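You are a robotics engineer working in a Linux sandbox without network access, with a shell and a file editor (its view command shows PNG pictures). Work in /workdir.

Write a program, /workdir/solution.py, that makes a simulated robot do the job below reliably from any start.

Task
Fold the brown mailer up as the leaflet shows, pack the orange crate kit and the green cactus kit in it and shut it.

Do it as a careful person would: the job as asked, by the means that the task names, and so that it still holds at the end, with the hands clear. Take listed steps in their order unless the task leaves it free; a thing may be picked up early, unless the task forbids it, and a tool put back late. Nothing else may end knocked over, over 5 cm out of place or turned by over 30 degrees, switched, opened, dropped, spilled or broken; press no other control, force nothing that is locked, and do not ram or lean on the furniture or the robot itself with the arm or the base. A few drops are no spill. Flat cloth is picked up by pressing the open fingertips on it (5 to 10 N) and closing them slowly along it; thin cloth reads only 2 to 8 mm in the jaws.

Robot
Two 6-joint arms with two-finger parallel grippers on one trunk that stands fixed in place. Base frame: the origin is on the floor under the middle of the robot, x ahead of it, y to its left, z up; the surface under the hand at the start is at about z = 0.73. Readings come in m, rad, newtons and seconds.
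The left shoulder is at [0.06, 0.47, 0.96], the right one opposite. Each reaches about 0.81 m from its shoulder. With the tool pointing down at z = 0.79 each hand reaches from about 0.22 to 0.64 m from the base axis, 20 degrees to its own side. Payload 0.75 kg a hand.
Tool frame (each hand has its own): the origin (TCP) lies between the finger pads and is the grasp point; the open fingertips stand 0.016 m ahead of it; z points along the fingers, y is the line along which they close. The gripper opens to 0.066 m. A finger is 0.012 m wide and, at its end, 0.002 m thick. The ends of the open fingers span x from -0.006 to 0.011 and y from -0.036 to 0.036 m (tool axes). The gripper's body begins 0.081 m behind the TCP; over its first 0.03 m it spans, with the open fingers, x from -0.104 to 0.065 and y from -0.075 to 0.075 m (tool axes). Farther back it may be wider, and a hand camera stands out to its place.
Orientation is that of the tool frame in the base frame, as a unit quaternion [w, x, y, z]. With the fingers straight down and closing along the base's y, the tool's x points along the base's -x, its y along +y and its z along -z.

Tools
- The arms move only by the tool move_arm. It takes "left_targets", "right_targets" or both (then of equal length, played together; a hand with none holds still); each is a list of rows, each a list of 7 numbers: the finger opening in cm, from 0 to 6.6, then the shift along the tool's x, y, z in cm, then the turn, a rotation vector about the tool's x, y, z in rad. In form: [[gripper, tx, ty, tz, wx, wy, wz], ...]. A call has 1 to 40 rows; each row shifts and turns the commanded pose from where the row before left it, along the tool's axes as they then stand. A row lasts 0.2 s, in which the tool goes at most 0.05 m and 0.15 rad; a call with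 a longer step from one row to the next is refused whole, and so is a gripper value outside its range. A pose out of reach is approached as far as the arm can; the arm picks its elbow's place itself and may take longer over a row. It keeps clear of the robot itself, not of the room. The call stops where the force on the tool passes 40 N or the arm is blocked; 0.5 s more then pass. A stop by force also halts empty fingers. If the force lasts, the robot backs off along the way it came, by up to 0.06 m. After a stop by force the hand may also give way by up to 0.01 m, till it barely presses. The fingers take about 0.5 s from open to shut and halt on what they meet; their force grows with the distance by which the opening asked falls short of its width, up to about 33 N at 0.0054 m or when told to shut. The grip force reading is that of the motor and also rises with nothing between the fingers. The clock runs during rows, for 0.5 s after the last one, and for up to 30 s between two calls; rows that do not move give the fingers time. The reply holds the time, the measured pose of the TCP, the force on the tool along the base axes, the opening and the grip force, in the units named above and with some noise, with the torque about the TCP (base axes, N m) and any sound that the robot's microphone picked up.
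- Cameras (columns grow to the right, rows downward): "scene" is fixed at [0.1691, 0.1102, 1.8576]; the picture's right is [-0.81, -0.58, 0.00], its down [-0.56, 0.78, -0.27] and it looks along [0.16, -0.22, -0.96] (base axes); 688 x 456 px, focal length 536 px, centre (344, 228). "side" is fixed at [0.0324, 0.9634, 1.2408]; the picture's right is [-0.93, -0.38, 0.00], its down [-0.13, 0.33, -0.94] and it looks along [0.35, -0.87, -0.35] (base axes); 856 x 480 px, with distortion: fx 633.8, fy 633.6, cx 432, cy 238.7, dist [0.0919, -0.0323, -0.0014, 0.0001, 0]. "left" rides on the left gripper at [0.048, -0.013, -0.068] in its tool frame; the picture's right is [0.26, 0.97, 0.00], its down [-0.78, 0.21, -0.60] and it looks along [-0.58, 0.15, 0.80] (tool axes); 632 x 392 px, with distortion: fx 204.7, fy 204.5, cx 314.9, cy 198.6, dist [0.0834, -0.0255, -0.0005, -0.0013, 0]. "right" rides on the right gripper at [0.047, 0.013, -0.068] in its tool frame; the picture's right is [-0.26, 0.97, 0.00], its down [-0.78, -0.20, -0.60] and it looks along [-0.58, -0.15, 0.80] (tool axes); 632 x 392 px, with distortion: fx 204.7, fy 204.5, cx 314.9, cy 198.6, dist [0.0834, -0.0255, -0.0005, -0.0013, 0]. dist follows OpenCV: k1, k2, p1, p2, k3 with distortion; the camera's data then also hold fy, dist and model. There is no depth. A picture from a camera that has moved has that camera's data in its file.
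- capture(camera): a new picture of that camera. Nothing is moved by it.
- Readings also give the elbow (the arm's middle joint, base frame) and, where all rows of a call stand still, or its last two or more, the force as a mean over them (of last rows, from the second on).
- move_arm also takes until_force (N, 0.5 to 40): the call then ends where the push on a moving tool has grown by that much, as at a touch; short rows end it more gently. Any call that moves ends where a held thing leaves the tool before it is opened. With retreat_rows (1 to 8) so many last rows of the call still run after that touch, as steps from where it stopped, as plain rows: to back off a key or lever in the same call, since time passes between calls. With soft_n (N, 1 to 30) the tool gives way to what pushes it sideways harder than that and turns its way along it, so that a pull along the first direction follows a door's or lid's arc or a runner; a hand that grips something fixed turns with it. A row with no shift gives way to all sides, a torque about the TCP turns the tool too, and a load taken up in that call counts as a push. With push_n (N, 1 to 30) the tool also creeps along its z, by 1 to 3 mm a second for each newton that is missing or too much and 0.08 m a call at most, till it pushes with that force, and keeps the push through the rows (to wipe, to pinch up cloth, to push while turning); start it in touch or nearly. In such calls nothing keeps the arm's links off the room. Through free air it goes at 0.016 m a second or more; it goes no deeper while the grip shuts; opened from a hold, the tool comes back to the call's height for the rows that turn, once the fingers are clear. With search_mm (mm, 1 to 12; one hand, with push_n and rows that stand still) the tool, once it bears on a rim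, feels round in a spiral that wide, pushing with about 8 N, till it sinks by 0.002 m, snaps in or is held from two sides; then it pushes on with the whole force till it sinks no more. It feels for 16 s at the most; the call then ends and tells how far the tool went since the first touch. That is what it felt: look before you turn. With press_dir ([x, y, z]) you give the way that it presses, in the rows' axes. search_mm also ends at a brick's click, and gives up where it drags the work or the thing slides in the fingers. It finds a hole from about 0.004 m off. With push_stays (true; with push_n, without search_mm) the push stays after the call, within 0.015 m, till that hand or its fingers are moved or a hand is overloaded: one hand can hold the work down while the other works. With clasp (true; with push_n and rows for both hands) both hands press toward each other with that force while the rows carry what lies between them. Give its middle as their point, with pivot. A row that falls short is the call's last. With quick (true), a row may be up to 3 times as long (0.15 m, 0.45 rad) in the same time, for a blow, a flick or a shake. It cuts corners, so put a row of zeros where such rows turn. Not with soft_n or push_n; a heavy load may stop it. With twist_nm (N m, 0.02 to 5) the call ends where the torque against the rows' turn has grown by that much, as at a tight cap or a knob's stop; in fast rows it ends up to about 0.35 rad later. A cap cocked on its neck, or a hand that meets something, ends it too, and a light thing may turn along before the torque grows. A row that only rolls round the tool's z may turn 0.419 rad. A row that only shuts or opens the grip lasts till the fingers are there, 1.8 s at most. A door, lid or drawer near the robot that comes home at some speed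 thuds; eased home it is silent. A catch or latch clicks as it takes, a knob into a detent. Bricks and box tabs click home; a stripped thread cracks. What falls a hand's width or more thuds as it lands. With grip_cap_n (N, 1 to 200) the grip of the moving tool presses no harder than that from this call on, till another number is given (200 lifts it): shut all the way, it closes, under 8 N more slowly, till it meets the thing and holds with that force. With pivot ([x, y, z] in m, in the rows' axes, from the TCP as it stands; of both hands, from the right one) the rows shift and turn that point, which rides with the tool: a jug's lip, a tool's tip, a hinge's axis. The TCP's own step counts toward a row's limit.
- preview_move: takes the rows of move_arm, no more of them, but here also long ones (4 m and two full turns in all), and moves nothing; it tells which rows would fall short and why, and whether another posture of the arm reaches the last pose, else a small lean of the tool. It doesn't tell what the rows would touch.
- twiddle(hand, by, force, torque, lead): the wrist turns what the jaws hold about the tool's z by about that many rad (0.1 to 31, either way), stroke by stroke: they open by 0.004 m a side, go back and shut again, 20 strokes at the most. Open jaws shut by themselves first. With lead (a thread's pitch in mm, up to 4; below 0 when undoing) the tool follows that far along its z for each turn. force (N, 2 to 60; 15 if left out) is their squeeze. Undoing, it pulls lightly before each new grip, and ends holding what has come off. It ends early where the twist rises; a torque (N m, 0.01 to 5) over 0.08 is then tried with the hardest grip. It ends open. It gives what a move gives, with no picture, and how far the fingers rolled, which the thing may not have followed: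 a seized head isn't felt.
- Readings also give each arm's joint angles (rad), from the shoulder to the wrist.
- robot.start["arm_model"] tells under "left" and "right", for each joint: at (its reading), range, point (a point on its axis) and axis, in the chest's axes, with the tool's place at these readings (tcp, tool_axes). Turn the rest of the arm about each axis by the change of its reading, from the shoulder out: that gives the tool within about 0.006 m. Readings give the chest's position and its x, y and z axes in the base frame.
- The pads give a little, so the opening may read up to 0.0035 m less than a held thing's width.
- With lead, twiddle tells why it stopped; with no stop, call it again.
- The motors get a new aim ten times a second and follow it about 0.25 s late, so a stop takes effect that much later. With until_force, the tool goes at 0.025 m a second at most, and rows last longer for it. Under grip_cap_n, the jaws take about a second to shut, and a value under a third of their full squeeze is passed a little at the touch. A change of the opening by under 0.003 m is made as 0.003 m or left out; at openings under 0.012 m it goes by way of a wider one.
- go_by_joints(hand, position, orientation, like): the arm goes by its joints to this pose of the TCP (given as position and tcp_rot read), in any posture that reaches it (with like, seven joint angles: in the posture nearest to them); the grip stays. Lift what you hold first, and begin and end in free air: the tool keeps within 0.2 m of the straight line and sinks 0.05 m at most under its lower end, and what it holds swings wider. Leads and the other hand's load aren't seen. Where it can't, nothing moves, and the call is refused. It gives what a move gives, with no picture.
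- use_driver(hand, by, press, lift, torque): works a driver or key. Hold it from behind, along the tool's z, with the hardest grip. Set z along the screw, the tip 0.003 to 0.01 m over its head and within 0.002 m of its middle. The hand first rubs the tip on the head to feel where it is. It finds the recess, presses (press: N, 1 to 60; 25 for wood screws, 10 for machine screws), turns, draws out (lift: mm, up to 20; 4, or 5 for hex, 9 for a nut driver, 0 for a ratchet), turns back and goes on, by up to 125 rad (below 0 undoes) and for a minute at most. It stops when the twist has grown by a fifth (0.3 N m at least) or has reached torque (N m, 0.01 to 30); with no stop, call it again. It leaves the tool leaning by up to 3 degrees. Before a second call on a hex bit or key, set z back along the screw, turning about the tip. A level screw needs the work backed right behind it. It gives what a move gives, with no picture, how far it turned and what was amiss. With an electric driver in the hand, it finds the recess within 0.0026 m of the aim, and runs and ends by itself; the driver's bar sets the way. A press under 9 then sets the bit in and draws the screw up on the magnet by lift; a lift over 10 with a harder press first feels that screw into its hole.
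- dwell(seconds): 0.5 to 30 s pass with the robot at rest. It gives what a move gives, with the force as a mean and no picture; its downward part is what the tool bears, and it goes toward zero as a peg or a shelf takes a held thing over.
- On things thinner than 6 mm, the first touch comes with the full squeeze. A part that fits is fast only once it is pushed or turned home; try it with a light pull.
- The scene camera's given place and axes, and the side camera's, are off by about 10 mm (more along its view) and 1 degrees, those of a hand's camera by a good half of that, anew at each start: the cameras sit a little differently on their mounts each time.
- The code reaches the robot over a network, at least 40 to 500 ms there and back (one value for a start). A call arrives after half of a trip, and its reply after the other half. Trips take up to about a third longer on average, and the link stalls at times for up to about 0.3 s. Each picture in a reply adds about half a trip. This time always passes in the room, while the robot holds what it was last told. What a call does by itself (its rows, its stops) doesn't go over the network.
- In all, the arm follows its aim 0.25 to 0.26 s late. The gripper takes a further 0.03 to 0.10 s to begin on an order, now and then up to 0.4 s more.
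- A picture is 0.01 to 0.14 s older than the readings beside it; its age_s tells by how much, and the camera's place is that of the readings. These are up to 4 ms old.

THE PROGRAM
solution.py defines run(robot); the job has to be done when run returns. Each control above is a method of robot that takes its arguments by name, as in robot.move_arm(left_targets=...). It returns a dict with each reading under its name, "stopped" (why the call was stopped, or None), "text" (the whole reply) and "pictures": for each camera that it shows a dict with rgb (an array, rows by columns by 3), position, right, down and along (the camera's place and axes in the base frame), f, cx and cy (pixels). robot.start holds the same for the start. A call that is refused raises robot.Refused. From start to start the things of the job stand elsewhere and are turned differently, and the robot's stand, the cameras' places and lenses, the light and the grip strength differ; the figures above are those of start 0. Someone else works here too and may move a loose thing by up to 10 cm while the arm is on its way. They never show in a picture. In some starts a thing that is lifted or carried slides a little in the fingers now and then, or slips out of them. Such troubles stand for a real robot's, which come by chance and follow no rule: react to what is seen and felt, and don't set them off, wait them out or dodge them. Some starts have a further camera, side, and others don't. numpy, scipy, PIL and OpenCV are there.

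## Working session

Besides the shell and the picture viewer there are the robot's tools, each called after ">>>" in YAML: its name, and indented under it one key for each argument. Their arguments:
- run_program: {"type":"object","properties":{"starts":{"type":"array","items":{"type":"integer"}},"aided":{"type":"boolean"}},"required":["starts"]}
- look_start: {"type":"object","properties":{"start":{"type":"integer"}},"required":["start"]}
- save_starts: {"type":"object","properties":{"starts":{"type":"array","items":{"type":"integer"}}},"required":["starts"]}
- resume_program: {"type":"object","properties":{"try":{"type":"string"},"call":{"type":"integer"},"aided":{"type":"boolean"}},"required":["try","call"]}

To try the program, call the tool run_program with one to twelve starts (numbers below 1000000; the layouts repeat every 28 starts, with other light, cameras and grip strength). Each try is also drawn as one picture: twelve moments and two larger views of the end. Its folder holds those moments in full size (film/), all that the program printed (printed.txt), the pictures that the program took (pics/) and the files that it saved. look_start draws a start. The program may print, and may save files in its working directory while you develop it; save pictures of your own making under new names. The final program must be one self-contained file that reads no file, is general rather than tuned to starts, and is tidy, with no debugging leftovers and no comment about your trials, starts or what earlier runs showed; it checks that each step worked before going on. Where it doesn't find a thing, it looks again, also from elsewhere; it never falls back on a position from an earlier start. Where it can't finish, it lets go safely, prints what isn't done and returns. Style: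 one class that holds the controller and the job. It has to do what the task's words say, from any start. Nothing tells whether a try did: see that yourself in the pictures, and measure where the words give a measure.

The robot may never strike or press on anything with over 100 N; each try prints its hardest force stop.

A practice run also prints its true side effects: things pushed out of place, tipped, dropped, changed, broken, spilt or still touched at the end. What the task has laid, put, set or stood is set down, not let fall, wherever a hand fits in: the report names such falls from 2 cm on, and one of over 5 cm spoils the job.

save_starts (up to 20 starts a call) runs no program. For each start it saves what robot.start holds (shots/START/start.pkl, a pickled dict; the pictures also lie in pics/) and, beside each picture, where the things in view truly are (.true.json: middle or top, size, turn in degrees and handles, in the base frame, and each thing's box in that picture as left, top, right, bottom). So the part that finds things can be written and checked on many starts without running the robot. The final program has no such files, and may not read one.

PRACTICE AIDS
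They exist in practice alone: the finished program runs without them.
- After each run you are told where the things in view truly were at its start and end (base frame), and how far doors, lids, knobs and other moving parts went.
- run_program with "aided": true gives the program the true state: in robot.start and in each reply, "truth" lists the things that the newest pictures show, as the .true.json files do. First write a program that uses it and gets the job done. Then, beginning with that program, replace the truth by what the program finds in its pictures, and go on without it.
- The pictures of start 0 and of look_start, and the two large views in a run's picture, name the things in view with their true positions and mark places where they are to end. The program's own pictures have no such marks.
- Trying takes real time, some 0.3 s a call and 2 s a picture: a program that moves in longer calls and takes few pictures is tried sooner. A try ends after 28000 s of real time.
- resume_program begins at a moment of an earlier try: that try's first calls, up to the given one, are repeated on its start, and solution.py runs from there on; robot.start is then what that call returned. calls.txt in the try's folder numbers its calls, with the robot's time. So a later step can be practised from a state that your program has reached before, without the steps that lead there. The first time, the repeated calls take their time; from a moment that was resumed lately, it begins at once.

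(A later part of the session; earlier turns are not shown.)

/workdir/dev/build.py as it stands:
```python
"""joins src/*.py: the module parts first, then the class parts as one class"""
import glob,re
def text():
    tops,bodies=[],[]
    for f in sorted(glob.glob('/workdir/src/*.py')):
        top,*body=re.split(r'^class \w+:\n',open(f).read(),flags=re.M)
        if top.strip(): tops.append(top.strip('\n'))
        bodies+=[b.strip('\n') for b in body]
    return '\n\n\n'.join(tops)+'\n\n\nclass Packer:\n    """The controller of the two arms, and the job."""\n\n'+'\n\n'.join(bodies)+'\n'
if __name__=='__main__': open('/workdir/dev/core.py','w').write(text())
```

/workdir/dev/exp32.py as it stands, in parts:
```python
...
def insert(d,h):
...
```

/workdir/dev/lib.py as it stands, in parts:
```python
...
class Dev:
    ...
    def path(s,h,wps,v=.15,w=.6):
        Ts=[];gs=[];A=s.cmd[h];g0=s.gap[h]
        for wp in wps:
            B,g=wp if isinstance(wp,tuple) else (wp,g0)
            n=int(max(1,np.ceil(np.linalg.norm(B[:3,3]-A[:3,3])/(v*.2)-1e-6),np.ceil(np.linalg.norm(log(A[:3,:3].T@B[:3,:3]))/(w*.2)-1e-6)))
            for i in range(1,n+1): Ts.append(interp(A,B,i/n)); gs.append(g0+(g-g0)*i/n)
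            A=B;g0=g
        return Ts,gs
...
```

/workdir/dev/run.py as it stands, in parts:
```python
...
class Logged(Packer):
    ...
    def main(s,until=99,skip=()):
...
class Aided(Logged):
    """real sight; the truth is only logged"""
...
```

```bash
cd /workdir && cat > solution.py <<'EOF'
import sys; sys.path.insert(0,'/workdir/dev')
from run import *
def run(robot):
    Aided(robot).main()
EOF
python3 dev/build.py && cat dev/run.py && wc -l src/*.py && cat src/x_job.py
```

```text
"""development harness: logging, checkpoints, and stand-ins for sight that use the truth"""
import pickle,os,glob,time,traceback
from core import *
import core
cv2.setNumThreads(1)
np.set_printoptions(precision=1,suppress=True,linewidth=170)
LONG={'front':'front wall','back':'back wall','lid':'lid','tuck':'tuck flap'}
for h in HANDS: LONG.update({f'{h} outer':f'{h} outer wall',f'{h} top':f'{h} wall top',f'{h} inner':f'{h} inner wall',f'{h} wing':f'{h} lid wing',f'{h} front ear':f'{h} front ear',f'{h} back ear':f'{h} back ear'})
SHORT={n:(''.join(w[0] for w in n.split()) if ' ' in n else {'front':'F','back':'B','lid':'L','tuck':'T'}[n]) for n in LONG}
KITNAME={'orange':'orange crate kit','green':'green cactus kit'}
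class Spy:
    def __init__(s,robot,dev): s._r=robot; s._d=dev; s.start=robot.start; s.Refused=robot.Refused
    def __getattr__(s,n):
        f=getattr(s._r,n)
        def g(**k):
            r=f(**k); s._d.spy(n,k,r); return r
        return g
class Logged(Packer):
    SKIP=('robot','out','log','pics','readings','truth','seen','fresh','t0')
    def __init__(s,robot):
        s.out=open('log.txt','w'); s.truth={}; s.seen={}; s.fresh={}; s.log=[]; s.pics=[]; s.ncall=0; s.nlook=0; s.step=0; s.names=None; s.t0=time.time()
        s.spy('start',{},robot.start); Packer.__init__(s,Spy(robot,s))
    def p(s,*a): print(*a,file=s.out,flush=True)
    def spy(s,n,k,r):
        if n!='start': s.ncall+=1
        if 'truth' in r:
            s.seen={t['name'].replace('brown mailer ',''):t for t in r['truth']}; s.truth.update(s.seen); s.fresh.update(s.seen)
        if r.get('stopped'): s.p('   STOPPED',s.where(),r['stopped'][:90])
        for l in r.get('text','').split('\n'):
            if n!='start' and any(w in l for w in('sound','heard','short','click','thud')): s.p('   TEXT',s.where(),l[:330])
        if n=='capture':
            c=k['camera']; p=r['pictures'][c]; name=f'p{len(s.pics):03d}_{c}.png'; cv2.imwrite(name,p['rgb'][:,:,::-1])
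            s.pics.append({a:b for a,b in p.items() if a!='rgb'}|dict(file=name,camera=c,look=s.nlook,step=s.step,names=s.names,where=s.where(),truth=dict(s.seen),joints={h:s.joints[h].copy() for h in HANDS},state=s.state.copy(),spread=s.spread.copy(),fold=dict(s.fold),latched=set(s.latched),unsure=s.unsure,gauge=getattr(s,'gauge',np.zeros(3)),tcp={h:s.read_tcp(h) for h in HANDS},gaps={h:s.readings[h+'_finger_gap'] for h in HANDS},shoulder=s.shoulder,ncall=s.ncall))
        else: s.log.append({a:b for a,b in r.items() if a not in('pictures','arm_model')}|dict(call=n,args=k,ncall=s.ncall,where=s.where(),aim=dict(getattr(s,'aim',{})),goal=dict(getattr(s,'goal',{})),state=getattr(s,'state',np.zeros(1)).copy()))
    def where(s):
        st=[f for f in traceback.extract_stack() if f.filename.endswith('core.py') and f.name not in('move','play','attempt','capture','fly','look','view','<listcomp>')]
        return '>'.join(f'{f.name}' for f in st[-2:])+(f':{st[-1].lineno}' if st else '')
    def save(s): pickle.dump((s.log,s.pics),open('log.pkl','wb'))
    def angles(s,T): return ' '.join(f"{SHORT[n]}={T[l]['now']:.0f}" for n,l in LONG.items() if l in T and abs(T[l]['now'])>2.5)
    def q(s,tag='',T=None):
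        m=s.truth.get('brown mailer')
        s.p(f"{s.ncall} {s.readings['clock']:.0f}s",tag,'|',*(['%.0f,%.0f,%.0f'%(m['centre'][0]*1000,m['centre'][1]*1000,m['yaw'])+(f" tilt{m['tilt']}" if m['tilt'] else ''),s.angles(T or s.seen)] if m else ['%.0f,%.0f,%.0f'%tuple(s.state[-3:]*[1e3,1e3,57.3]),' '.join(f'{SHORT[n]}={s.fold[n]:.0f}' for n in LONG if abs(s.fold[n])>2.5)]))
    def err(s,h):
        T=s.tip(h);G=s.goal[h][0]; e=s.mailer()[:3,:3].T@(T-G)[:3,3]*1000; return f"{h[0]}e{e[0]:.0f},{e[1]:.0f},{e[2]:.0f} g{s.readings[h+'_finger_gap']*1000:.1f}"
    def tab(s):
        o=''
        for h in HANDS:
            a=[s.truth.get(LONG[f'{h} {n}'],{}).get('now',0) for n in('outer','top','inner')]
            if sum(a)>235 and h not in s.latched:
                p=np.array([88,1.5])+63*ray(a[0])+7*ray(a[0]+a[1])+64.5*ray(sum(a)); o+=f' [o{a[0]:.1f} t{a[1]:.1f} tab {p[0]:.1f},{p[1]:.1f}]'
        return o+(' CLICK' if 'click' in s.heard else '')
    def probe(s,tag): s.mark(); s.q(f"  {tag} {s.err('left')} {s.err('right')}"+s.tab())
    def mark(s):
        pickle.dump({k:v for k,v in s.__dict__.items() if k not in s.SKIP}|{'truth':s.truth},open(f'ck_{s.step:02d}_{s.readings["clock"]:.1f}.pkl','wb'))
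    def resume(s):
        c=s.readings['clock']
        if c>0:
            n=os.getcwd().split('start')[-1].split('_')[0]
            f=min(sorted(glob.glob(f'/workdir/runs/*_start{n}/ck_*_*.pkl'))[::-1],key=lambda f:abs(float(f[:-4].split('_')[-1])-c))
            t=s.truth; s.__dict__.update(pickle.load(open(f,'rb'))); s.truth.update(t); s.note(s.readings); s.p('resumed',f,c)
    def main(s,until=99,skip=()):
        try:
            s.resume()
            for i,(what,*step) in enumerate(s.steps()):
                if i<s.step or i in skip: continue
                if i>until: break
                s.step=i; s.note(s.robot.dwell(seconds=.5)); s.mark(); s.p(f'== {i} {what} (call {s.ncall}, {s.readings["clock"]:.0f}s, real {time.time()-s.t0:.0f}s cpu {time.process_time():.0f}s)')
                s.attempt(what,*step); s.save()
            s.step=i; s.note(s.robot.dwell(seconds=.5)); s.mark(); s.p(f'== END (call {s.ncall}, {s.readings["clock"]:.0f}s, real {time.time()-s.t0:.0f}s cpu {time.process_time():.0f}s)')
        except RuntimeError as e: s.p('GAVE UP',e)
        except Exception: s.p(traceback.format_exc()[-900:])
        finally: s.save()
    def true_place(s):
        m=s.truth['brown mailer']; return np.array([*m['centre'][:2],rad(m['yaw'])])
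    def true_kit(s,name):
        t=s.truth[KITNAME[name]]; return pose([*t['centre'][:2],t['foot_top_z'][0]],turn(2,t['yaw']-90))
class Aided(Logged):
    """real sight; the truth is only logged"""
    gauge=np.zeros(3)
    def note_down(s,t): s.out.write('   '+t if len(t)<7 else '   '+t+'\n')
    def regauge(s): s.gauge=s.state[-3:]-s.true_place()
    def calibrate(s):
        ok=Packer.calibrate(s)
        if s.truth: s.regauge(); s.p('   gauge',s.gauge*[1000,1000,57.3])
        return ok
    def look(s,*names):
        s.nlook+=1; s.names=names; s.fresh={}; before=s.state[-3:].copy()
        try: return Packer.look(s,*names)
        finally:
            s.names=None; e=s.state[-3:]-(s.true_place()+s.gauge if s.truth else before); e=np.r_[e[:2]*1000,np.degrees(wrap(e[2]))]
            bad=' '.join(f'{SHORT[n]}~{s.fold[n]:.0f}' for n,l in LONG.items() if (abs(s.fold[n]-s.fresh[l]['now'])>(2.5 if n in('front','back') else 7) if l in s.fresh else n in names))
            s.q(f'look{s.nlook} {s.where()} q{s.likeness:.2f}'+(f' E{e[0]:.0f},{e[1]:.0f},{e[2]:.0f}' if max(abs(e)*[1,1,2])>2.5 else '')+' '+bad,s.fresh)
    def kitlog(s,f,name,*a):
        s.nlook+=1; s.names=(name,); K=f(s,name,*a); s.names=None; t=s.truth.get(KITNAME[name])
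        s.p('   '+f.__name__,name,(K[:2,3]*1000).round(),*(['err',(K[:2,3]-t['centre'][:2]-s.gauge[:2])*1000,'tilt',t['tilt']] if t else [])); return K
    def find_kit(s,*a): return s.kitlog(Packer.find_kit,*a)
    def locate_kit(s,*a): return s.kitlog(Packer.locate_kit,*a)
   125 src/a_base.py
   101 src/b_mailer.py
   129 src/c_vision.py
   212 src/d_edges.py
    62 src/e_labels.py
    15 src/l_init.py
   139 src/m_motion.py
   110 src/n_seeing.py
    61 src/n_tracking.py
   167 src/o_hands.py
   103 src/p_blank.py
   168 src/q_kits.py
   186 src/r_walls.py
   212 src/s_sides.py
   100 src/v_lid.py
    65 src/x_job.py
  1955 total
class Job:
    def steps(self):
        yield "find the mailer", self.find_mailer
        yield "calibrate the arms", self.calibrate
        yield "move the kits aside", self.park_kits
        yield "lay the blank square", self.place_blank
        yield "calibrate the arms", self.calibrate
        yield "lift the lid", self.lift_lid
        yield "lift the front wall", self.lever_front
        yield "fold the back wall", self.fold_back
        yield "fold the front wall", self.fold_front
        for hand in ("right", "left"):
            yield f"fold the {hand} ears", self.fold_ears, hand
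        for hand in ("right", "left"):
            yield f"fold the {hand} side wall", self.fold_side, hand
        for name in KITS:
            yield f"pack the {name} kit", self.pack, name
        yield "fold the left wing", self.fold_wing, "left"
        yield "bend the tuck flap", self.bend_tuck, "right"
        yield "fold the right wing", self.fold_wing, "right"
        yield "shut the lid", self.shut_lid, "right"

    def recover(self):
        """Takes the hands clear, as far as that can be done. Returns whether it could."""
        for _ in range(3):
            try:
                self.withdraw()
                return True
            except RuntimeError as error:
                self.probe(f"withdraw: {error}")
        return False

    def attempt(self, what, step, *arguments):
        """Tries a step until its check passes; after a mishap the hands let go and it is seen how things stand."""
        lost = False
        for _ in range(4):
            try:
                if lost:
                    self.doubt(0.008, 4)
                    self.look(*self.touched)
                self.touched, lost, trouble = set(), False, "its check failed"
                if step(*arguments):
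                    return
                self.probe("mishap: " + trouble)
            except RuntimeError as error:
                trouble, lost = str(error), True
                self.probe("mishap: " + trouble)
                expect(self.recover(), f"could not {what}: {trouble}")
        raise RuntimeError(f"could not {what}: {trouble}")

    def run(self):
        steps = list(self.steps())
        try:
            while steps:
                self.attempt(*steps[0])
                steps.pop(0)
        except (RuntimeError, self.robot.Refused) as error:
            self.recover()
            print(f"Stopped, {error}. Not done:", "; ".join(step[0] for step in steps))

    def probe(self, tag):
        pass

    def note_down(self, text):
        pass
```

>>> run_program:
  starts: [140,141,147,150,153,161]
  aided: true

```text
start 140: the program ran to its end; ended at 273 s after 163 calls; force stops 0; side effects: none; picture: runs/110_start140/film.png
truly, at the start (base frame, m): brown mailer middle [0.333, -0.262, 0.731], turned -72.0 degrees; orange crate kit middle [0.326, 0.1, 0.738], turned 3.0 degrees; brown mailer inside top [0.337, -0.261, 0.733], turned -72.0 degrees; green cactus kit middle [0.512, -0.007, 0.739], turned -73.0 degrees; brown mailer left inner wall middle [0.275, -0.082, 0.731], turned to 0.0 degrees (shut 90.0, open 0.0); brown mailer left wall top middle [0.286, -0.114, 0.731], turned to 0.0 degrees (shut 90.0, open 0.0); brown mailer left back ear middle [0.382, -0.131, 0.731], turned to 0.0 degrees (shut 90.0, open 0.0); brown mailer left lid wing middle [0.469, -0.113, 0.731], turned to 0.0 degrees (shut 90.0, open 0.0); brown mailer left outer wall middle [0.297, -0.148, 0.731], turned to -0.0 degrees (shut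 90.0, open 0.0); pink-potted cactus middle [0.43, 0.215, 0.753], turned -81.0 degrees; brown mailer right outer wall middle [0.37, -0.376, 0.731], turned to -0.0 degrees (shut 90.0, open 0.0); brown mailer back wall middle [0.417, -0.235, 0.731], turned to -0.0 degrees (shut 90.0, open 0.0); brown mailer front wall middle [0.25, -0.289, 0.731], turned to 0.0 degrees (shut 90.0, open 0.0); blue-potted cactus middle [0.49, 0.215, 0.745], turned -63.0 degrees; brown mailer right back ear middle [0.45, -0.34, 0.731], turned to 0.0 degrees (shut 90.0, open 0.0); brown mailer right front ear middle [0.285, -0.393, 0.731], turned to -0.0 degrees (shut 90.0, open 0.0)
truly, at the end (base frame, m): brown mailer middle [0.355, -0.059, 0.731], turned -87.0 degrees; orange crate kit middle [0.339, 0.283, 0.738], turned 44.0 degrees; brown mailer inside top [0.359, -0.059, 0.733], turned -87.0 degrees; green cactus kit middle [0.344, 0.401, 0.739], turned 44.0 degrees; brown mailer front wall middle [0.267, -0.064, 0.732], turned to 0.3 degrees (shut 90.0, open 0.0); brown mailer right front ear middle [0.274, -0.173, 0.732], turned to 0.4 degrees (shut 90.0, open 0.0); brown mailer left inner wall middle [0.346, 0.13, 0.732], turned to 0.0 degrees (shut 90.0, open 0.0); brown mailer left wall top middle [0.348, 0.095, 0.732], turned to -0.0 degrees (shut 90.0, open 0.0); brown mailer left outer wall middle [0.349, 0.061, 0.732], turned to 0.0 degrees (shut 90.0, open 0.0); brown mailer left front ear middle [0.263, 0.046, 0.732], turned to 1.1 degrees (shut 90.0, open 0.0); brown mailer right outer wall middle [0.361, -0.179, 0.732], turned to 0.1 degrees (shut 90.0, open 0.0); brown mailer left back ear middle [0.431, 0.054, 0.748], turned to -1.1 degrees (shut 90.0, open 0.0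); brown mailer right wall top middle [0.362, -0.214, 0.732], turned to -0.1 degrees (shut 90.0, open 0.0); pink-potted cactus middle [0.43, 0.215, 0.753], turned -81.0 degrees; brown mailer right inner wall middle [0.364, -0.248, 0.732], turned to -0.1 degrees (shut 90.0, open 0.0); brown mailer back wall middle [0.438, -0.055, 0.749], turned to 34.5 degrees (shut 90.0, open 0.0)
truly, parts that move: brown mailer left inner wall turns from 90 (shut) to 0 (open) degrees: 0 at the start, 0 to 0 on the way, 0 at the end; brown mailer left wall top turns from 90 (shut) to 0 (open) degrees: 0 at the start, 0 to 0 on the way, -0 at the end; brown mailer left back ear turns from 90 (shut) to 0 (open) degrees: 0 at the start, -1.1 to 0.2 on the way, -1.1 at the end; brown mailer left lid wing turns from 90 (shut) to 0 (open) degrees: 0 at the start, 0 to 0.3 on the way, 0.3 at the end; brown mailer left outer wall turns from 90 (shut) to 0 (open) degrees: -0 at the start, -0 to 0.8 on the way, 0 at the end; brown mailer right outer wall turns from 90 (shut) to 0 (open) degrees: -0 at the start, -0 to 0.3 on the way, 0.1 at the end; brown mailer back wall turns from 90 (shut) to 0 (open) degrees: -0 at the start, -0.1 to 83.5 on the way, 34.5 at the end; brown mailer front wall turns from 90 (shut) to 0 (open) degrees: 0 at the start, 0 to 0.3 on the way, 0.3 at the end

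start 141: the program ran to its end; ended at 200 s after 128 calls; force stops 0; side effects: none; picture: runs/110_start141/film.png
truly, at the start (base frame, m): brown mailer middle [0.398, -0.201, 0.731], turned -36.0 degrees; orange crate kit middle [0.574, 0.127, 0.738], turned 65.0 degrees; brown mailer inside top [0.401, -0.198, 0.733], turned -36.0 degrees; green cactus kit middle [0.332, 0.078, 0.739], turned 34.0 degrees; brown mailer left lid wing middle [0.419, -0.001, 0.731], turned to 0.0 degrees (shut 90.0, open 0.0); brown mailer left back ear middle [0.36, -0.066, 0.731], turned to 0.0 degrees (shut 90.0, open 0.0); pink-potted cactus middle [0.43, 0.215, 0.753], turned -81.0 degrees; brown mailer left inner wall middle [0.245, -0.09, 0.731], turned to 0.0 degrees (shut 90.0, open 0.0); brown mailer left wall top middle [0.273, -0.11, 0.731], turned to 0.0 degrees (shut 90.0, open 0.0); blue-potted cactus middle [0.49, 0.215, 0.745], turned -63.0 degrees; brown mailer left outer wall middle [0.301, -0.131, 0.731], turned to -0.0 degrees (shut 90.0, open 0.0); brown mailer lid middle [0.501, -0.06, 0.731], turned to -0.0 degrees (shut 90.0, open 0.0); brown mailer tuck flap middle [0.549, 0.007, 0.731], turned to -0.0 degrees (shut 90.0, open 0.0); red-potted cactus middle [0.43, 0.275, 0.745], turned -90.0 degrees; brown mailer back wall middle [0.45, -0.13, 0.731], turned to -0.0 degrees (shut 90.0, open 0.0); brown mailer left front ear middle [0.258, -0.207, 0.731], turned to -0.0 degrees (shut 90.0, open 0.0)
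truly, at the end (base frame, m): brown mailer middle [0.398, -0.201, 0.731], turned -36.0 degrees; orange crate kit middle [0.54, 0.14, 0.755], turned 65.0 degrees; brown mailer inside top [0.401, -0.198, 0.733], turned -36.0 degrees; green cactus kit middle [0.339, 0.291, 0.739], turned 45.0 degrees; brown mailer front wall middle [0.347, -0.272, 0.731], turned to 0.0 degrees (shut 90.0, open 0.0); pink-potted cactus middle [0.43, 0.215, 0.753], turned -81.0 degrees; brown mailer left front ear middle [0.258, -0.207, 0.731], turned to -0.0 degrees (shut 90.0, open 0.0); red-potted cactus middle [0.43, 0.275, 0.745], turned -90.0 degrees; brown mailer left outer wall middle [0.301, -0.131, 0.731], turned to -0.0 degrees (shut 90.0, open 0.0); brown mailer right front ear middle [0.437, -0.336, 0.731], turned to -0.0 degrees (shut 90.0, open 0.0); blue-potted cactus middle [0.49, 0.215, 0.745], turned -63.0 degrees; brown mailer left wall top middle [0.273, -0.11, 0.731], turned to 0.0 degrees (shut 90.0, open 0.0); brown mailer right outer wall middle [0.496, -0.271, 0.731], turned to -0.0 degrees (shut 90.0, open 0.0); yellow-potted cactus middle [0.49, 0.275, 0.747], turned -72.0 degrees; brown mailer back wall middle [0.45, -0.13, 0.731], turned to -0.0 degrees (shut 90.0, open 0.0); brown mailer left inner wall middle [0.245, -0.09, 0.731], turned to 0.0 degrees (shut 90.0, open 0.0)
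truly, parts that move: brown mailer left lid wing turns from 90 (shut) to 0 (open) degrees: 0 at the start, 0 to 0 on the way, 0 at the end; brown mailer left back ear turns from 90 (shut) to 0 (open) degrees: 0 at the start, 0 to 0 on the way, 0 at the end; brown mailer left inner wall turns from 90 (shut) to 0 (open) degrees: 0 at the start, 0 to 0 on the way, 0 at the end; brown mailer left wall top turns from 90 (shut) to 0 (open) degrees: 0 at the start, 0 to 0 on the way, 0 at the end; brown mailer left outer wall turns from 90 (shut) to 0 (open) degrees: -0 at the start, -0 to -0 on the way, -0 at the end; brown mailer lid turns from 90 (shut) to 0 (open) degrees: -0 at the start, -0 to -0 on the way, -0 at the end; brown mailer tuck flap turns from 90 (shut) to 0 (open) degrees: -0 at the start, -0 to -0 on the way, -0 at the end; brown mailer back wall turns from 90 (shut) to 0 (open) degrees: -0 at the start, -0 to -0 on the way, -0 at the end

start 147: the program ran to its end; ended at 127 s after 100 calls; force stops 0; side effects: none; picture: runs/110_start147/film.png
truly, at the start (base frame, m): brown mailer middle [0.302, -0.139, 0.731], turned -97.0 degrees; orange crate kit middle [0.367, 0.167, 0.738], turned -19.0 degrees; brown mailer inside top [0.306, -0.14, 0.733], turned -97.0 degrees; green cactus kit middle [0.649, 0.199, 0.739], turned -144.0 degrees; brown mailer left inner wall middle [0.325, 0.048, 0.731], turned to 0.0 degrees (shut 90.0, open 0.0); brown mailer back wall middle [0.389, -0.15, 0.731], turned to -0.0 degrees (shut 90.0, open 0.0); brown mailer left wall top middle [0.321, 0.014, 0.731], turned to 0.0 degrees (shut 90.0, open 0.0); brown mailer right outer wall middle [0.287, -0.258, 0.731], turned to -0.0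 degrees (shut 90.0, open 0.0); brown mailer front wall middle [0.215, -0.128, 0.731], turned to 0.0 degrees (shut 90.0, open 0.0); brown mailer right back ear middle [0.374, -0.259, 0.731], turned to 0.0 degrees (shut 90.0, open 0.0); brown mailer right front ear middle [0.202, -0.238, 0.731], turned to -0.0 degrees (shut 90.0, open 0.0); brown mailer right wall top middle [0.282, -0.293, 0.731], turned to 0.0 degrees (shut 90.0, open 0.0); brown mailer left outer wall middle [0.317, -0.02, 0.731], turned to -0.0 degrees (shut 90.0, open 0.0); brown mailer left back ear middle [0.401, -0.041, 0.731], turned to 0.0 degrees (shut 90.0, open 0.0); brown mailer lid middle [0.475, -0.161, 0.731], turned to -0.0 degrees (shut 90.0, open 0.0); brown mailer right inner wall middle [0.278, -0.327, 0.731], turned to 0.0 degrees (shut 90.0, open 0.0)
truly, at the end (base frame, m): brown mailer middle [0.302, -0.139, 0.731], turned -97.0 degrees; orange crate kit middle [0.342, 0.287, 0.738], turned 45.0 degrees; brown mailer inside top [0.306, -0.14, 0.733], turned -97.0 degrees; green cactus kit middle [0.649, 0.199, 0.739], turned -144.0 degrees; brown mailer right back ear middle [0.374, -0.259, 0.731], turned to 0.0 degrees (shut 90.0, open 0.0); brown mailer right outer wall middle [0.287, -0.258, 0.731], turned to -0.0 degrees (shut 90.0, open 0.0); brown mailer right wall top middle [0.282, -0.293, 0.731], turned to 0.0 degrees (shut 90.0, open 0.0); brown mailer right inner wall middle [0.278, -0.327, 0.731], turned to 0.0 degrees (shut 90.0, open 0.0); brown mailer left inner wall middle [0.325, 0.048, 0.731], turned to 0.0 degrees (shut 90.0, open 0.0); brown mailer back wall middle [0.389, -0.15, 0.731], turned to -0.0 degrees (shut 90.0, open 0.0); brown mailer right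 front ear middle [0.202, -0.238, 0.731], turned to -0.0 degrees (shut 90.0, open 0.0); brown mailer right lid wing middle [0.462, -0.261, 0.731], turned to 0.0 degrees (shut 90.0, open 0.0); brown mailer left wall top middle [0.321, 0.014, 0.731], turned to 0.0 degrees (shut 90.0, open 0.0); pink-potted cactus middle [0.43, 0.315, 0.753], turned -81.0 degrees; brown mailer lid middle [0.475, -0.161, 0.731], turned to -0.0 degrees (shut 90.0, open 0.0); brown mailer front wall middle [0.215, -0.128, 0.731], turned to 0.0 degrees (shut 90.0, open 0.0)
truly, parts that move: brown mailer left inner wall turns from 90 (shut) to 0 (open) degrees: 0 at the start, 0 to 0 on the way, 0 at the end; brown mailer back wall turns from 90 (shut) to 0 (open) degrees: -0 at the start, -0 to -0 on the way, -0 at the end; brown mailer left wall top turns from 90 (shut) to 0 (open) degrees: 0 at the start, 0 to 0 on the way, 0 at the end; brown mailer right outer wall turns from 90 (shut) to 0 (open) degrees: -0 at the start, -0 to -0 on the way, -0 at the end; brown mailer front wall turns from 90 (shut) to 0 (open) degrees: 0 at the start, 0 to 0 on the way, 0 at the end; brown mailer right back ear turns from 90 (shut) to 0 (open) degrees: 0 at the start, 0 to 0 on the way, 0 at the end; brown mailer right front ear turns from 90 (shut) to 0 (open) degrees: -0 at the start, -0 to -0 on the way, -0 at the end; brown mailer right wall top turns from 90 (shut) to 0 (open) degrees: 0 at the start, 0 to 0 on the way, 0 at the end

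start 150: the program ran to its end; ended at 339 s after 265 calls; force stops 4, the hardest at 44 N; side effects: none; picture: runs/110_start150/film.png
truly, at the start (base frame, m): brown mailer middle [0.407, 0.025, 0.731], turned 167.0 degrees; orange crate kit middle [0.638, 0.202, 0.738], turned -45.0 degrees; brown mailer inside top [0.406, 0.022, 0.733], turned 167.0 degrees; green cactus kit middle [0.456, 0.216, 0.739], turned 117.0 degrees; brown mailer back wall middle [0.388, -0.061, 0.731], turned to -0.0 degrees (shut 90.0, open 0.0); pink-potted cactus middle [0.48, 0.315, 0.753], turned -81.0 degrees; brown mailer right back ear middle [0.281, -0.035, 0.731], turned to 0.0 degrees (shut 90.0, open 0.0); brown mailer lid middle [0.369, -0.145, 0.731], turned to -0.0 degrees (shut 90.0, open 0.0); brown mailer right lid wing middle [0.271, -0.123, 0.731], turned to 0.0 degrees (shut 90.0, open 0.0); red-potted cactus middle [0.48, 0.375, 0.745], turned -90.0 degrees; brown mailer right outer wall middle [0.29, 0.052, 0.731], turned to -0.0 degrees (shut 90.0, open 0.0); brown mailer right front ear middle [0.318, 0.134, 0.731], turned to -0.0 degrees (shut 90.0, open 0.0); blue-potted cactus middle [0.54, 0.315, 0.745], turned -63.0 degrees; brown mailer left back ear middle [0.495, -0.083, 0.731], turned to 0.0 degrees (shut 90.0, open 0.0); brown mailer front wall middle [0.426, 0.111, 0.731], turned to 0.0 degrees (shut 90.0, open 0.0); brown mailer right wall top middle [0.256, 0.059, 0.731], turned to -0.0 degrees (shut 90.0, open 0.0)
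truly, at the end (base frame, m): brown mailer middle [0.334, -0.043, 0.731], turned -89.0 degrees; orange crate kit middle [0.337, 0.415, 0.738], turned 46.0 degrees; brown mailer inside top [0.338, -0.043, 0.733], turned -89.0 degrees; green cactus kit middle [0.338, 0.299, 0.739], turned 46.0 degrees; brown mailer left outer wall middle [0.333, 0.077, 0.732], turned to 0.1 degrees (shut 90.0, open 0.0); brown mailer right outer wall middle [0.335, -0.163, 0.732], turned to 0.1 degrees (shut 90.0, open 0.0); brown mailer left wall top middle [0.333, 0.112, 0.732], turned to -0.1 degrees (shut 90.0, open 0.0); brown mailer right wall top middle [0.336, -0.198, 0.732], turned to 0.0 degrees (shut 90.0, open 0.0); brown mailer left back ear middle [0.42, 0.067, 0.732], turned to 0.9 degrees (shut 90.0, open 0.0); brown mailer right back ear middle [0.422, -0.152, 0.732], turned to 1.0 degrees (shut 90.0, open 0.0); brown mailer left inner wall middle [0.332, 0.146, 0.732], turned to -0.1 degrees (shut 90.0, open 0.0); brown mailer right inner wall middle [0.336, -0.232, 0.732], turned to 0.0 degrees (shut 90.0, open 0.0); brown mailer left front ear middle [0.247, 0.066, 0.732], turned to 0.4 degrees (shut 90.0, open 0.0); brown mailer right front ear middle [0.249, -0.154, 0.732], turned to 0.3 degrees (shut 90.0, open 0.0); brown mailer back wall middle [0.422, -0.042, 0.732], turned to 0.0 degrees (shut 90.0, open 0.0); brown mailer left lid wing middle [0.508, 0.059, 0.732], turned to 0.8 degrees (shut 90.0, open 0.0)
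truly, parts that move: brown mailer back wall turns from 90 (shut) to 0 (open) degrees: -0 at the start, -0.1 to 0.1 on the way, 0 at the end; brown mailer right back ear turns from 90 (shut) to 0 (open) degrees: 0 at the start, 0 to 1 on the way, 1 at the end; brown mailer lid turns from 90 (shut) to 0 (open) degrees: -0 at the start, -0 to 0.2 on the way, -0 at the end; brown mailer right lid wing turns from 90 (shut) to 0 (open) degrees: 0 at the start, 0 to 0.7 on the way, 0.7 at the end; brown mailer right outer wall turns from 90 (shut) to 0 (open) degrees: -0 at the start, -0 to 0.4 on the way, 0.1 at the end; brown mailer right front ear turns from 90 (shut) to 0 (open) degrees: -0 at the start, -0 to 0.4 on the way, 0.3 at the end; brown mailer left back ear turns from 90 (shut) to 0 (open) degrees: 0 at the start, 0 to 0.9 on the way, 0.9 at the end; brown mailer front wall turns from 90 (shut) to 0 (open) degrees: 0 at the start, 0 to 0.5 on the way, 0.2 at the end

start 153: the program ran to its end; ended at 310 s after 197 calls; force stops 2, the hardest at 40 N; side effects: none; picture: runs/110_start153/film.png
truly, at the start (base frame, m): brown mailer middle [0.378, -0.148, 0.731], turned 179.0 degrees; orange crate kit middle [0.529, 0.064, 0.738], turned -59.0 degrees; brown mailer inside top [0.377, -0.152, 0.733], turned 179.0 degrees; green cactus kit middle [0.393, 0.061, 0.739], turned 162.0 degrees; brown mailer back wall middle [0.375, -0.236, 0.731], turned to -0.0 degrees (shut 90.0, open 0.0); brown mailer right back ear middle [0.266, -0.232, 0.731], turned to 0.0 degrees (shut 90.0, open 0.0); brown mailer lid middle [0.374, -0.322, 0.731], turned to -0.0 degrees (shut 90.0, open 0.0); brown mailer right outer wall middle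 [0.258, -0.145, 0.731], turned to -0.0 degrees (shut 90.0, open 0.0); plant shelf board middle [0.425, 0.624, 0.734], turned -89.0 degrees; brown mailer left back ear middle [0.485, -0.237, 0.731], turned to 0.0 degrees (shut 90.0, open 0.0); brown mailer right lid wing middle [0.273, -0.32, 0.731], turned to 0.0 degrees (shut 90.0, open 0.0); brown mailer left outer wall middle [0.497, -0.15, 0.731], turned to -0.0 degrees (shut 90.0, open 0.0); brown mailer right wall top middle [0.223, -0.144, 0.731], turned to 0.0 degrees (shut 90.0, open 0.0); brown mailer left lid wing middle [0.474, -0.325, 0.731], turned to 0.0 degrees (shut 90.0, open 0.0); brown mailer front wall middle [0.38, -0.06, 0.731], turned to 0.0 degrees (shut 90.0, open 0.0); plant shelf board middle [0.486, 0.624, 0.734], turned -91.0 degrees
truly, at the end (base frame, m): brown mailer middle [0.347, -0.043, 0.731], turned -94.0 degrees; orange crate kit middle [0.354, 0.473, 0.738], turned -91.0 degrees; brown mailer inside top [0.351, -0.044, 0.733], turned -94.0 degrees; green cactus kit middle [0.357, 0.298, 0.739], turned 45.0 degrees; brown mailer left outer wall middle [0.356, 0.076, 0.732], turned to 0.1 degrees (shut 90.0, open 0.0); brown mailer right outer wall middle [0.339, -0.163, 0.732], turned to 0.0 degrees (shut 90.0, open 0.0); brown mailer left wall top middle [0.358, 0.111, 0.732], turned to -0.0 degrees (shut 90.0, open 0.0); brown mailer right wall top middle [0.337, -0.198, 0.732], turned to -0.0 degrees (shut 90.0, open 0.0); brown mailer right back ear middle [0.427, -0.159, 0.732], turned to 1.2 degrees (shut 90.0, open 0.0); brown mailer left inner wall middle [0.36, 0.145, 0.732], turned to -0.1 degrees (shut 90.0, open 0.0); brown mailer left back ear middle [0.441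, 0.061, 0.732], turned to 0.8 degrees (shut 90.0, open 0.0); brown mailer right inner wall middle [0.335, -0.232, 0.732], turned to -0.0 degrees (shut 90.0, open 0.0); brown mailer left front ear middle [0.268, 0.072, 0.732], turned to 0.4 degrees (shut 90.0, open 0.0); brown mailer right front ear middle [0.254, -0.147, 0.732], turned to 0.3 degrees (shut 90.0, open 0.0); brown mailer back wall middle [0.435, -0.049, 0.731], turned to 0.0 degrees (shut 90.0, open 0.0); brown mailer right lid wing middle [0.515, -0.155, 0.732], turned to 0.6 degrees (shut 90.0, open 0.0)
truly, parts that move: brown mailer back wall turns from 90 (shut) to 0 (open) degrees: -0 at the start, -0 to 0.1 on the way, 0 at the end; brown mailer right back ear turns from 90 (shut) to 0 (open) degrees: 0 at the start, 0 to 1.3 on the way, 1.2 at the end; brown mailer lid turns from 90 (shut) to 0 (open) degrees: -0 at the start, -0.1 to 0.1 on the way, 0 at the end; brown mailer right outer wall turns from 90 (shut) to 0 (open) degrees: -0 at the start, -0 to 0.2 on the way, 0 at the end; brown mailer left back ear turns from 90 (shut) to 0 (open) degrees: 0 at the start, 0 to 0.8 on the way, 0.8 at the end; brown mailer right lid wing turns from 90 (shut) to 0 (open) degrees: 0 at the start, 0 to 0.6 on the way, 0.6 at the end; brown mailer left outer wall turns from 90 (shut) to 0 (open) degrees: -0 at the start, -0 to 0.4 on the way, 0.1 at the end; brown mailer right wall top turns from 90 (shut) to 0 (open) degrees: 0 at the start, -0.1 to 0 on the way, -0 at the end

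start 161: the program ran to its end; ended at 749 s after 528 calls; force stops 4, the hardest at 46 N; side effects: none; picture: runs/110_start161/film.png
truly, at the start (base frame, m): brown mailer middle [0.297, -0.045, 0.731], turned -93.0 degrees; orange crate kit middle [0.491, 0.193, 0.738], turned -96.0 degrees; brown mailer inside top [0.301, -0.046, 0.733], turned -93.0 degrees; green cactus kit middle [0.346, 0.296, 0.739], turned -103.0 degrees; pink-potted cactus middle [0.43, 0.365, 0.753], turned -81.0 degrees; brown mailer left inner wall middle [0.308, 0.143, 0.731], turned to 0.0 degrees (shut 90.0, open 0.0); blue-potted cactus middle [0.49, 0.365, 0.745], turned -63.0 degrees; red-potted cactus middle [0.43, 0.425, 0.745], turned -90.0 degrees; brown mailer left wall top middle [0.306, 0.109, 0.731], turned to 0.0 degrees (shut 90.0, open 0.0); yellow-potted cactus middle [0.49, 0.425, 0.747], turned -72.0 degrees; brown mailer left outer wall middle [0.304, 0.074, 0.731], turned to -0.0 degrees (shut 90.0, open 0.0); white-potted cactus middle [0.55, 0.365, 0.749], turned -45.0 degrees; brown mailer left back ear middle [0.39, 0.059, 0.731], turned to 0.0 degrees (shut 90.0, open 0.0); brown mailer right back ear middle [0.377, -0.16, 0.731], turned to 0.0 degrees (shut 90.0, open 0.0); brown mailer back wall middle [0.385, -0.051, 0.731], turned to -0.0 degrees (shut 90.0, open 0.0); brown mailer right outer wall middle [0.29, -0.165, 0.731], turned to -0.0 degrees (shut 90.0, open 0.0)
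truly, at the end (base frame, m): brown mailer middle [0.373, -0.057, 0.731], turned -104.0 degrees; orange crate kit middle [0.346, 0.47, 0.738], turned -90.0 degrees; brown mailer inside top [0.377, -0.058, 0.733], turned -104.0 degrees; green cactus kit middle [0.346, 0.296, 0.739], turned -103.0 degrees; brown mailer right lid wing middle [0.416, -0.17, 0.849], turned to -3.9 degrees (shut 90.0, open 0.0); brown mailer right wall top middle [0.353, -0.139, 0.795], turned to 78.1 degrees (shut 90.0, open 0.0); brown mailer right outer wall middle [0.352, -0.143, 0.763], turned to 89.7 degrees (shut 90.0, open 0.0); brown mailer right inner wall middle [0.354, -0.136, 0.765], turned to 101.1 degrees (shut 90.0, open 0.0); brown mailer right back ear middle [0.385, -0.147, 0.763], turned to 89.5 degrees (shut 90.0, open 0.0); brown mailer right front ear middle [0.321, -0.132, 0.763], turned to 89.5 degrees (shut 90.0, open 0.0); brown mailer left lid wing middle [0.462, 0.025, 0.849], turned to 0.1 degrees (shut 90.0, open 0.0); brown mailer left front ear middle [0.362, 0.036, 0.763], turned to 84.3 degrees (shut 90.0, open 0.0); brown mailer left inner wall middle [0.418, 0.127, 0.732], turned to 0.1 degrees (shut 90.0, open 0.0); brown mailer left wall top middle [0.41, 0.094, 0.732], turned to 0.0 degrees (shut 90.0, open 0.0); brown mailer tuck flap middle [0.451, -0.075, 0.931], turned to -0.6 degrees (shut 90.0, open 0.0); brown mailer lid middle [0.438, -0.072, 0.849], turned to -6.3 degrees (shut 90.0, open 0.0)
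truly, parts that move: brown mailer left inner wall turns from 90 (shut) to 0 (open) degrees: 0 at the start, -0.1 to 0.1 on the way, 0.1 at the end; brown mailer left wall top turns from 90 (shut) to 0 (open) degrees: 0 at the start, -0.1 to 0.1 on the way, 0 at the end; brown mailer left outer wall turns from 90 (shut) to 0 (open) degrees: -0 at the start, -0 to 1.4 on the way, 0.3 at the end; brown mailer left back ear turns from 90 (shut) to 0 (open) degrees: 0 at the start, -1.5 to 162 on the way, 81.9 at the end; brown mailer right back ear turns from 90 (shut) to 0 (open) degrees: 0 at the start, -1.4 to 164.6 on the way, 89.5 at the end; brown mailer back wall turns from 90 (shut) to 0 (open) degrees: -0 at the start, -0.1 to 135.1 on the way, 87.8 at the end; brown mailer right outer wall turns from 90 (shut) to 0 (open) degrees: -0 at the start, -0 to 90.4 on the way, 89.7 at the end; brown mailer right inner wall turns from 90 (shut) to 0 (open) degrees: 0 at the start, -0.1 to 110.6 on the way, 101.1 at the end
```

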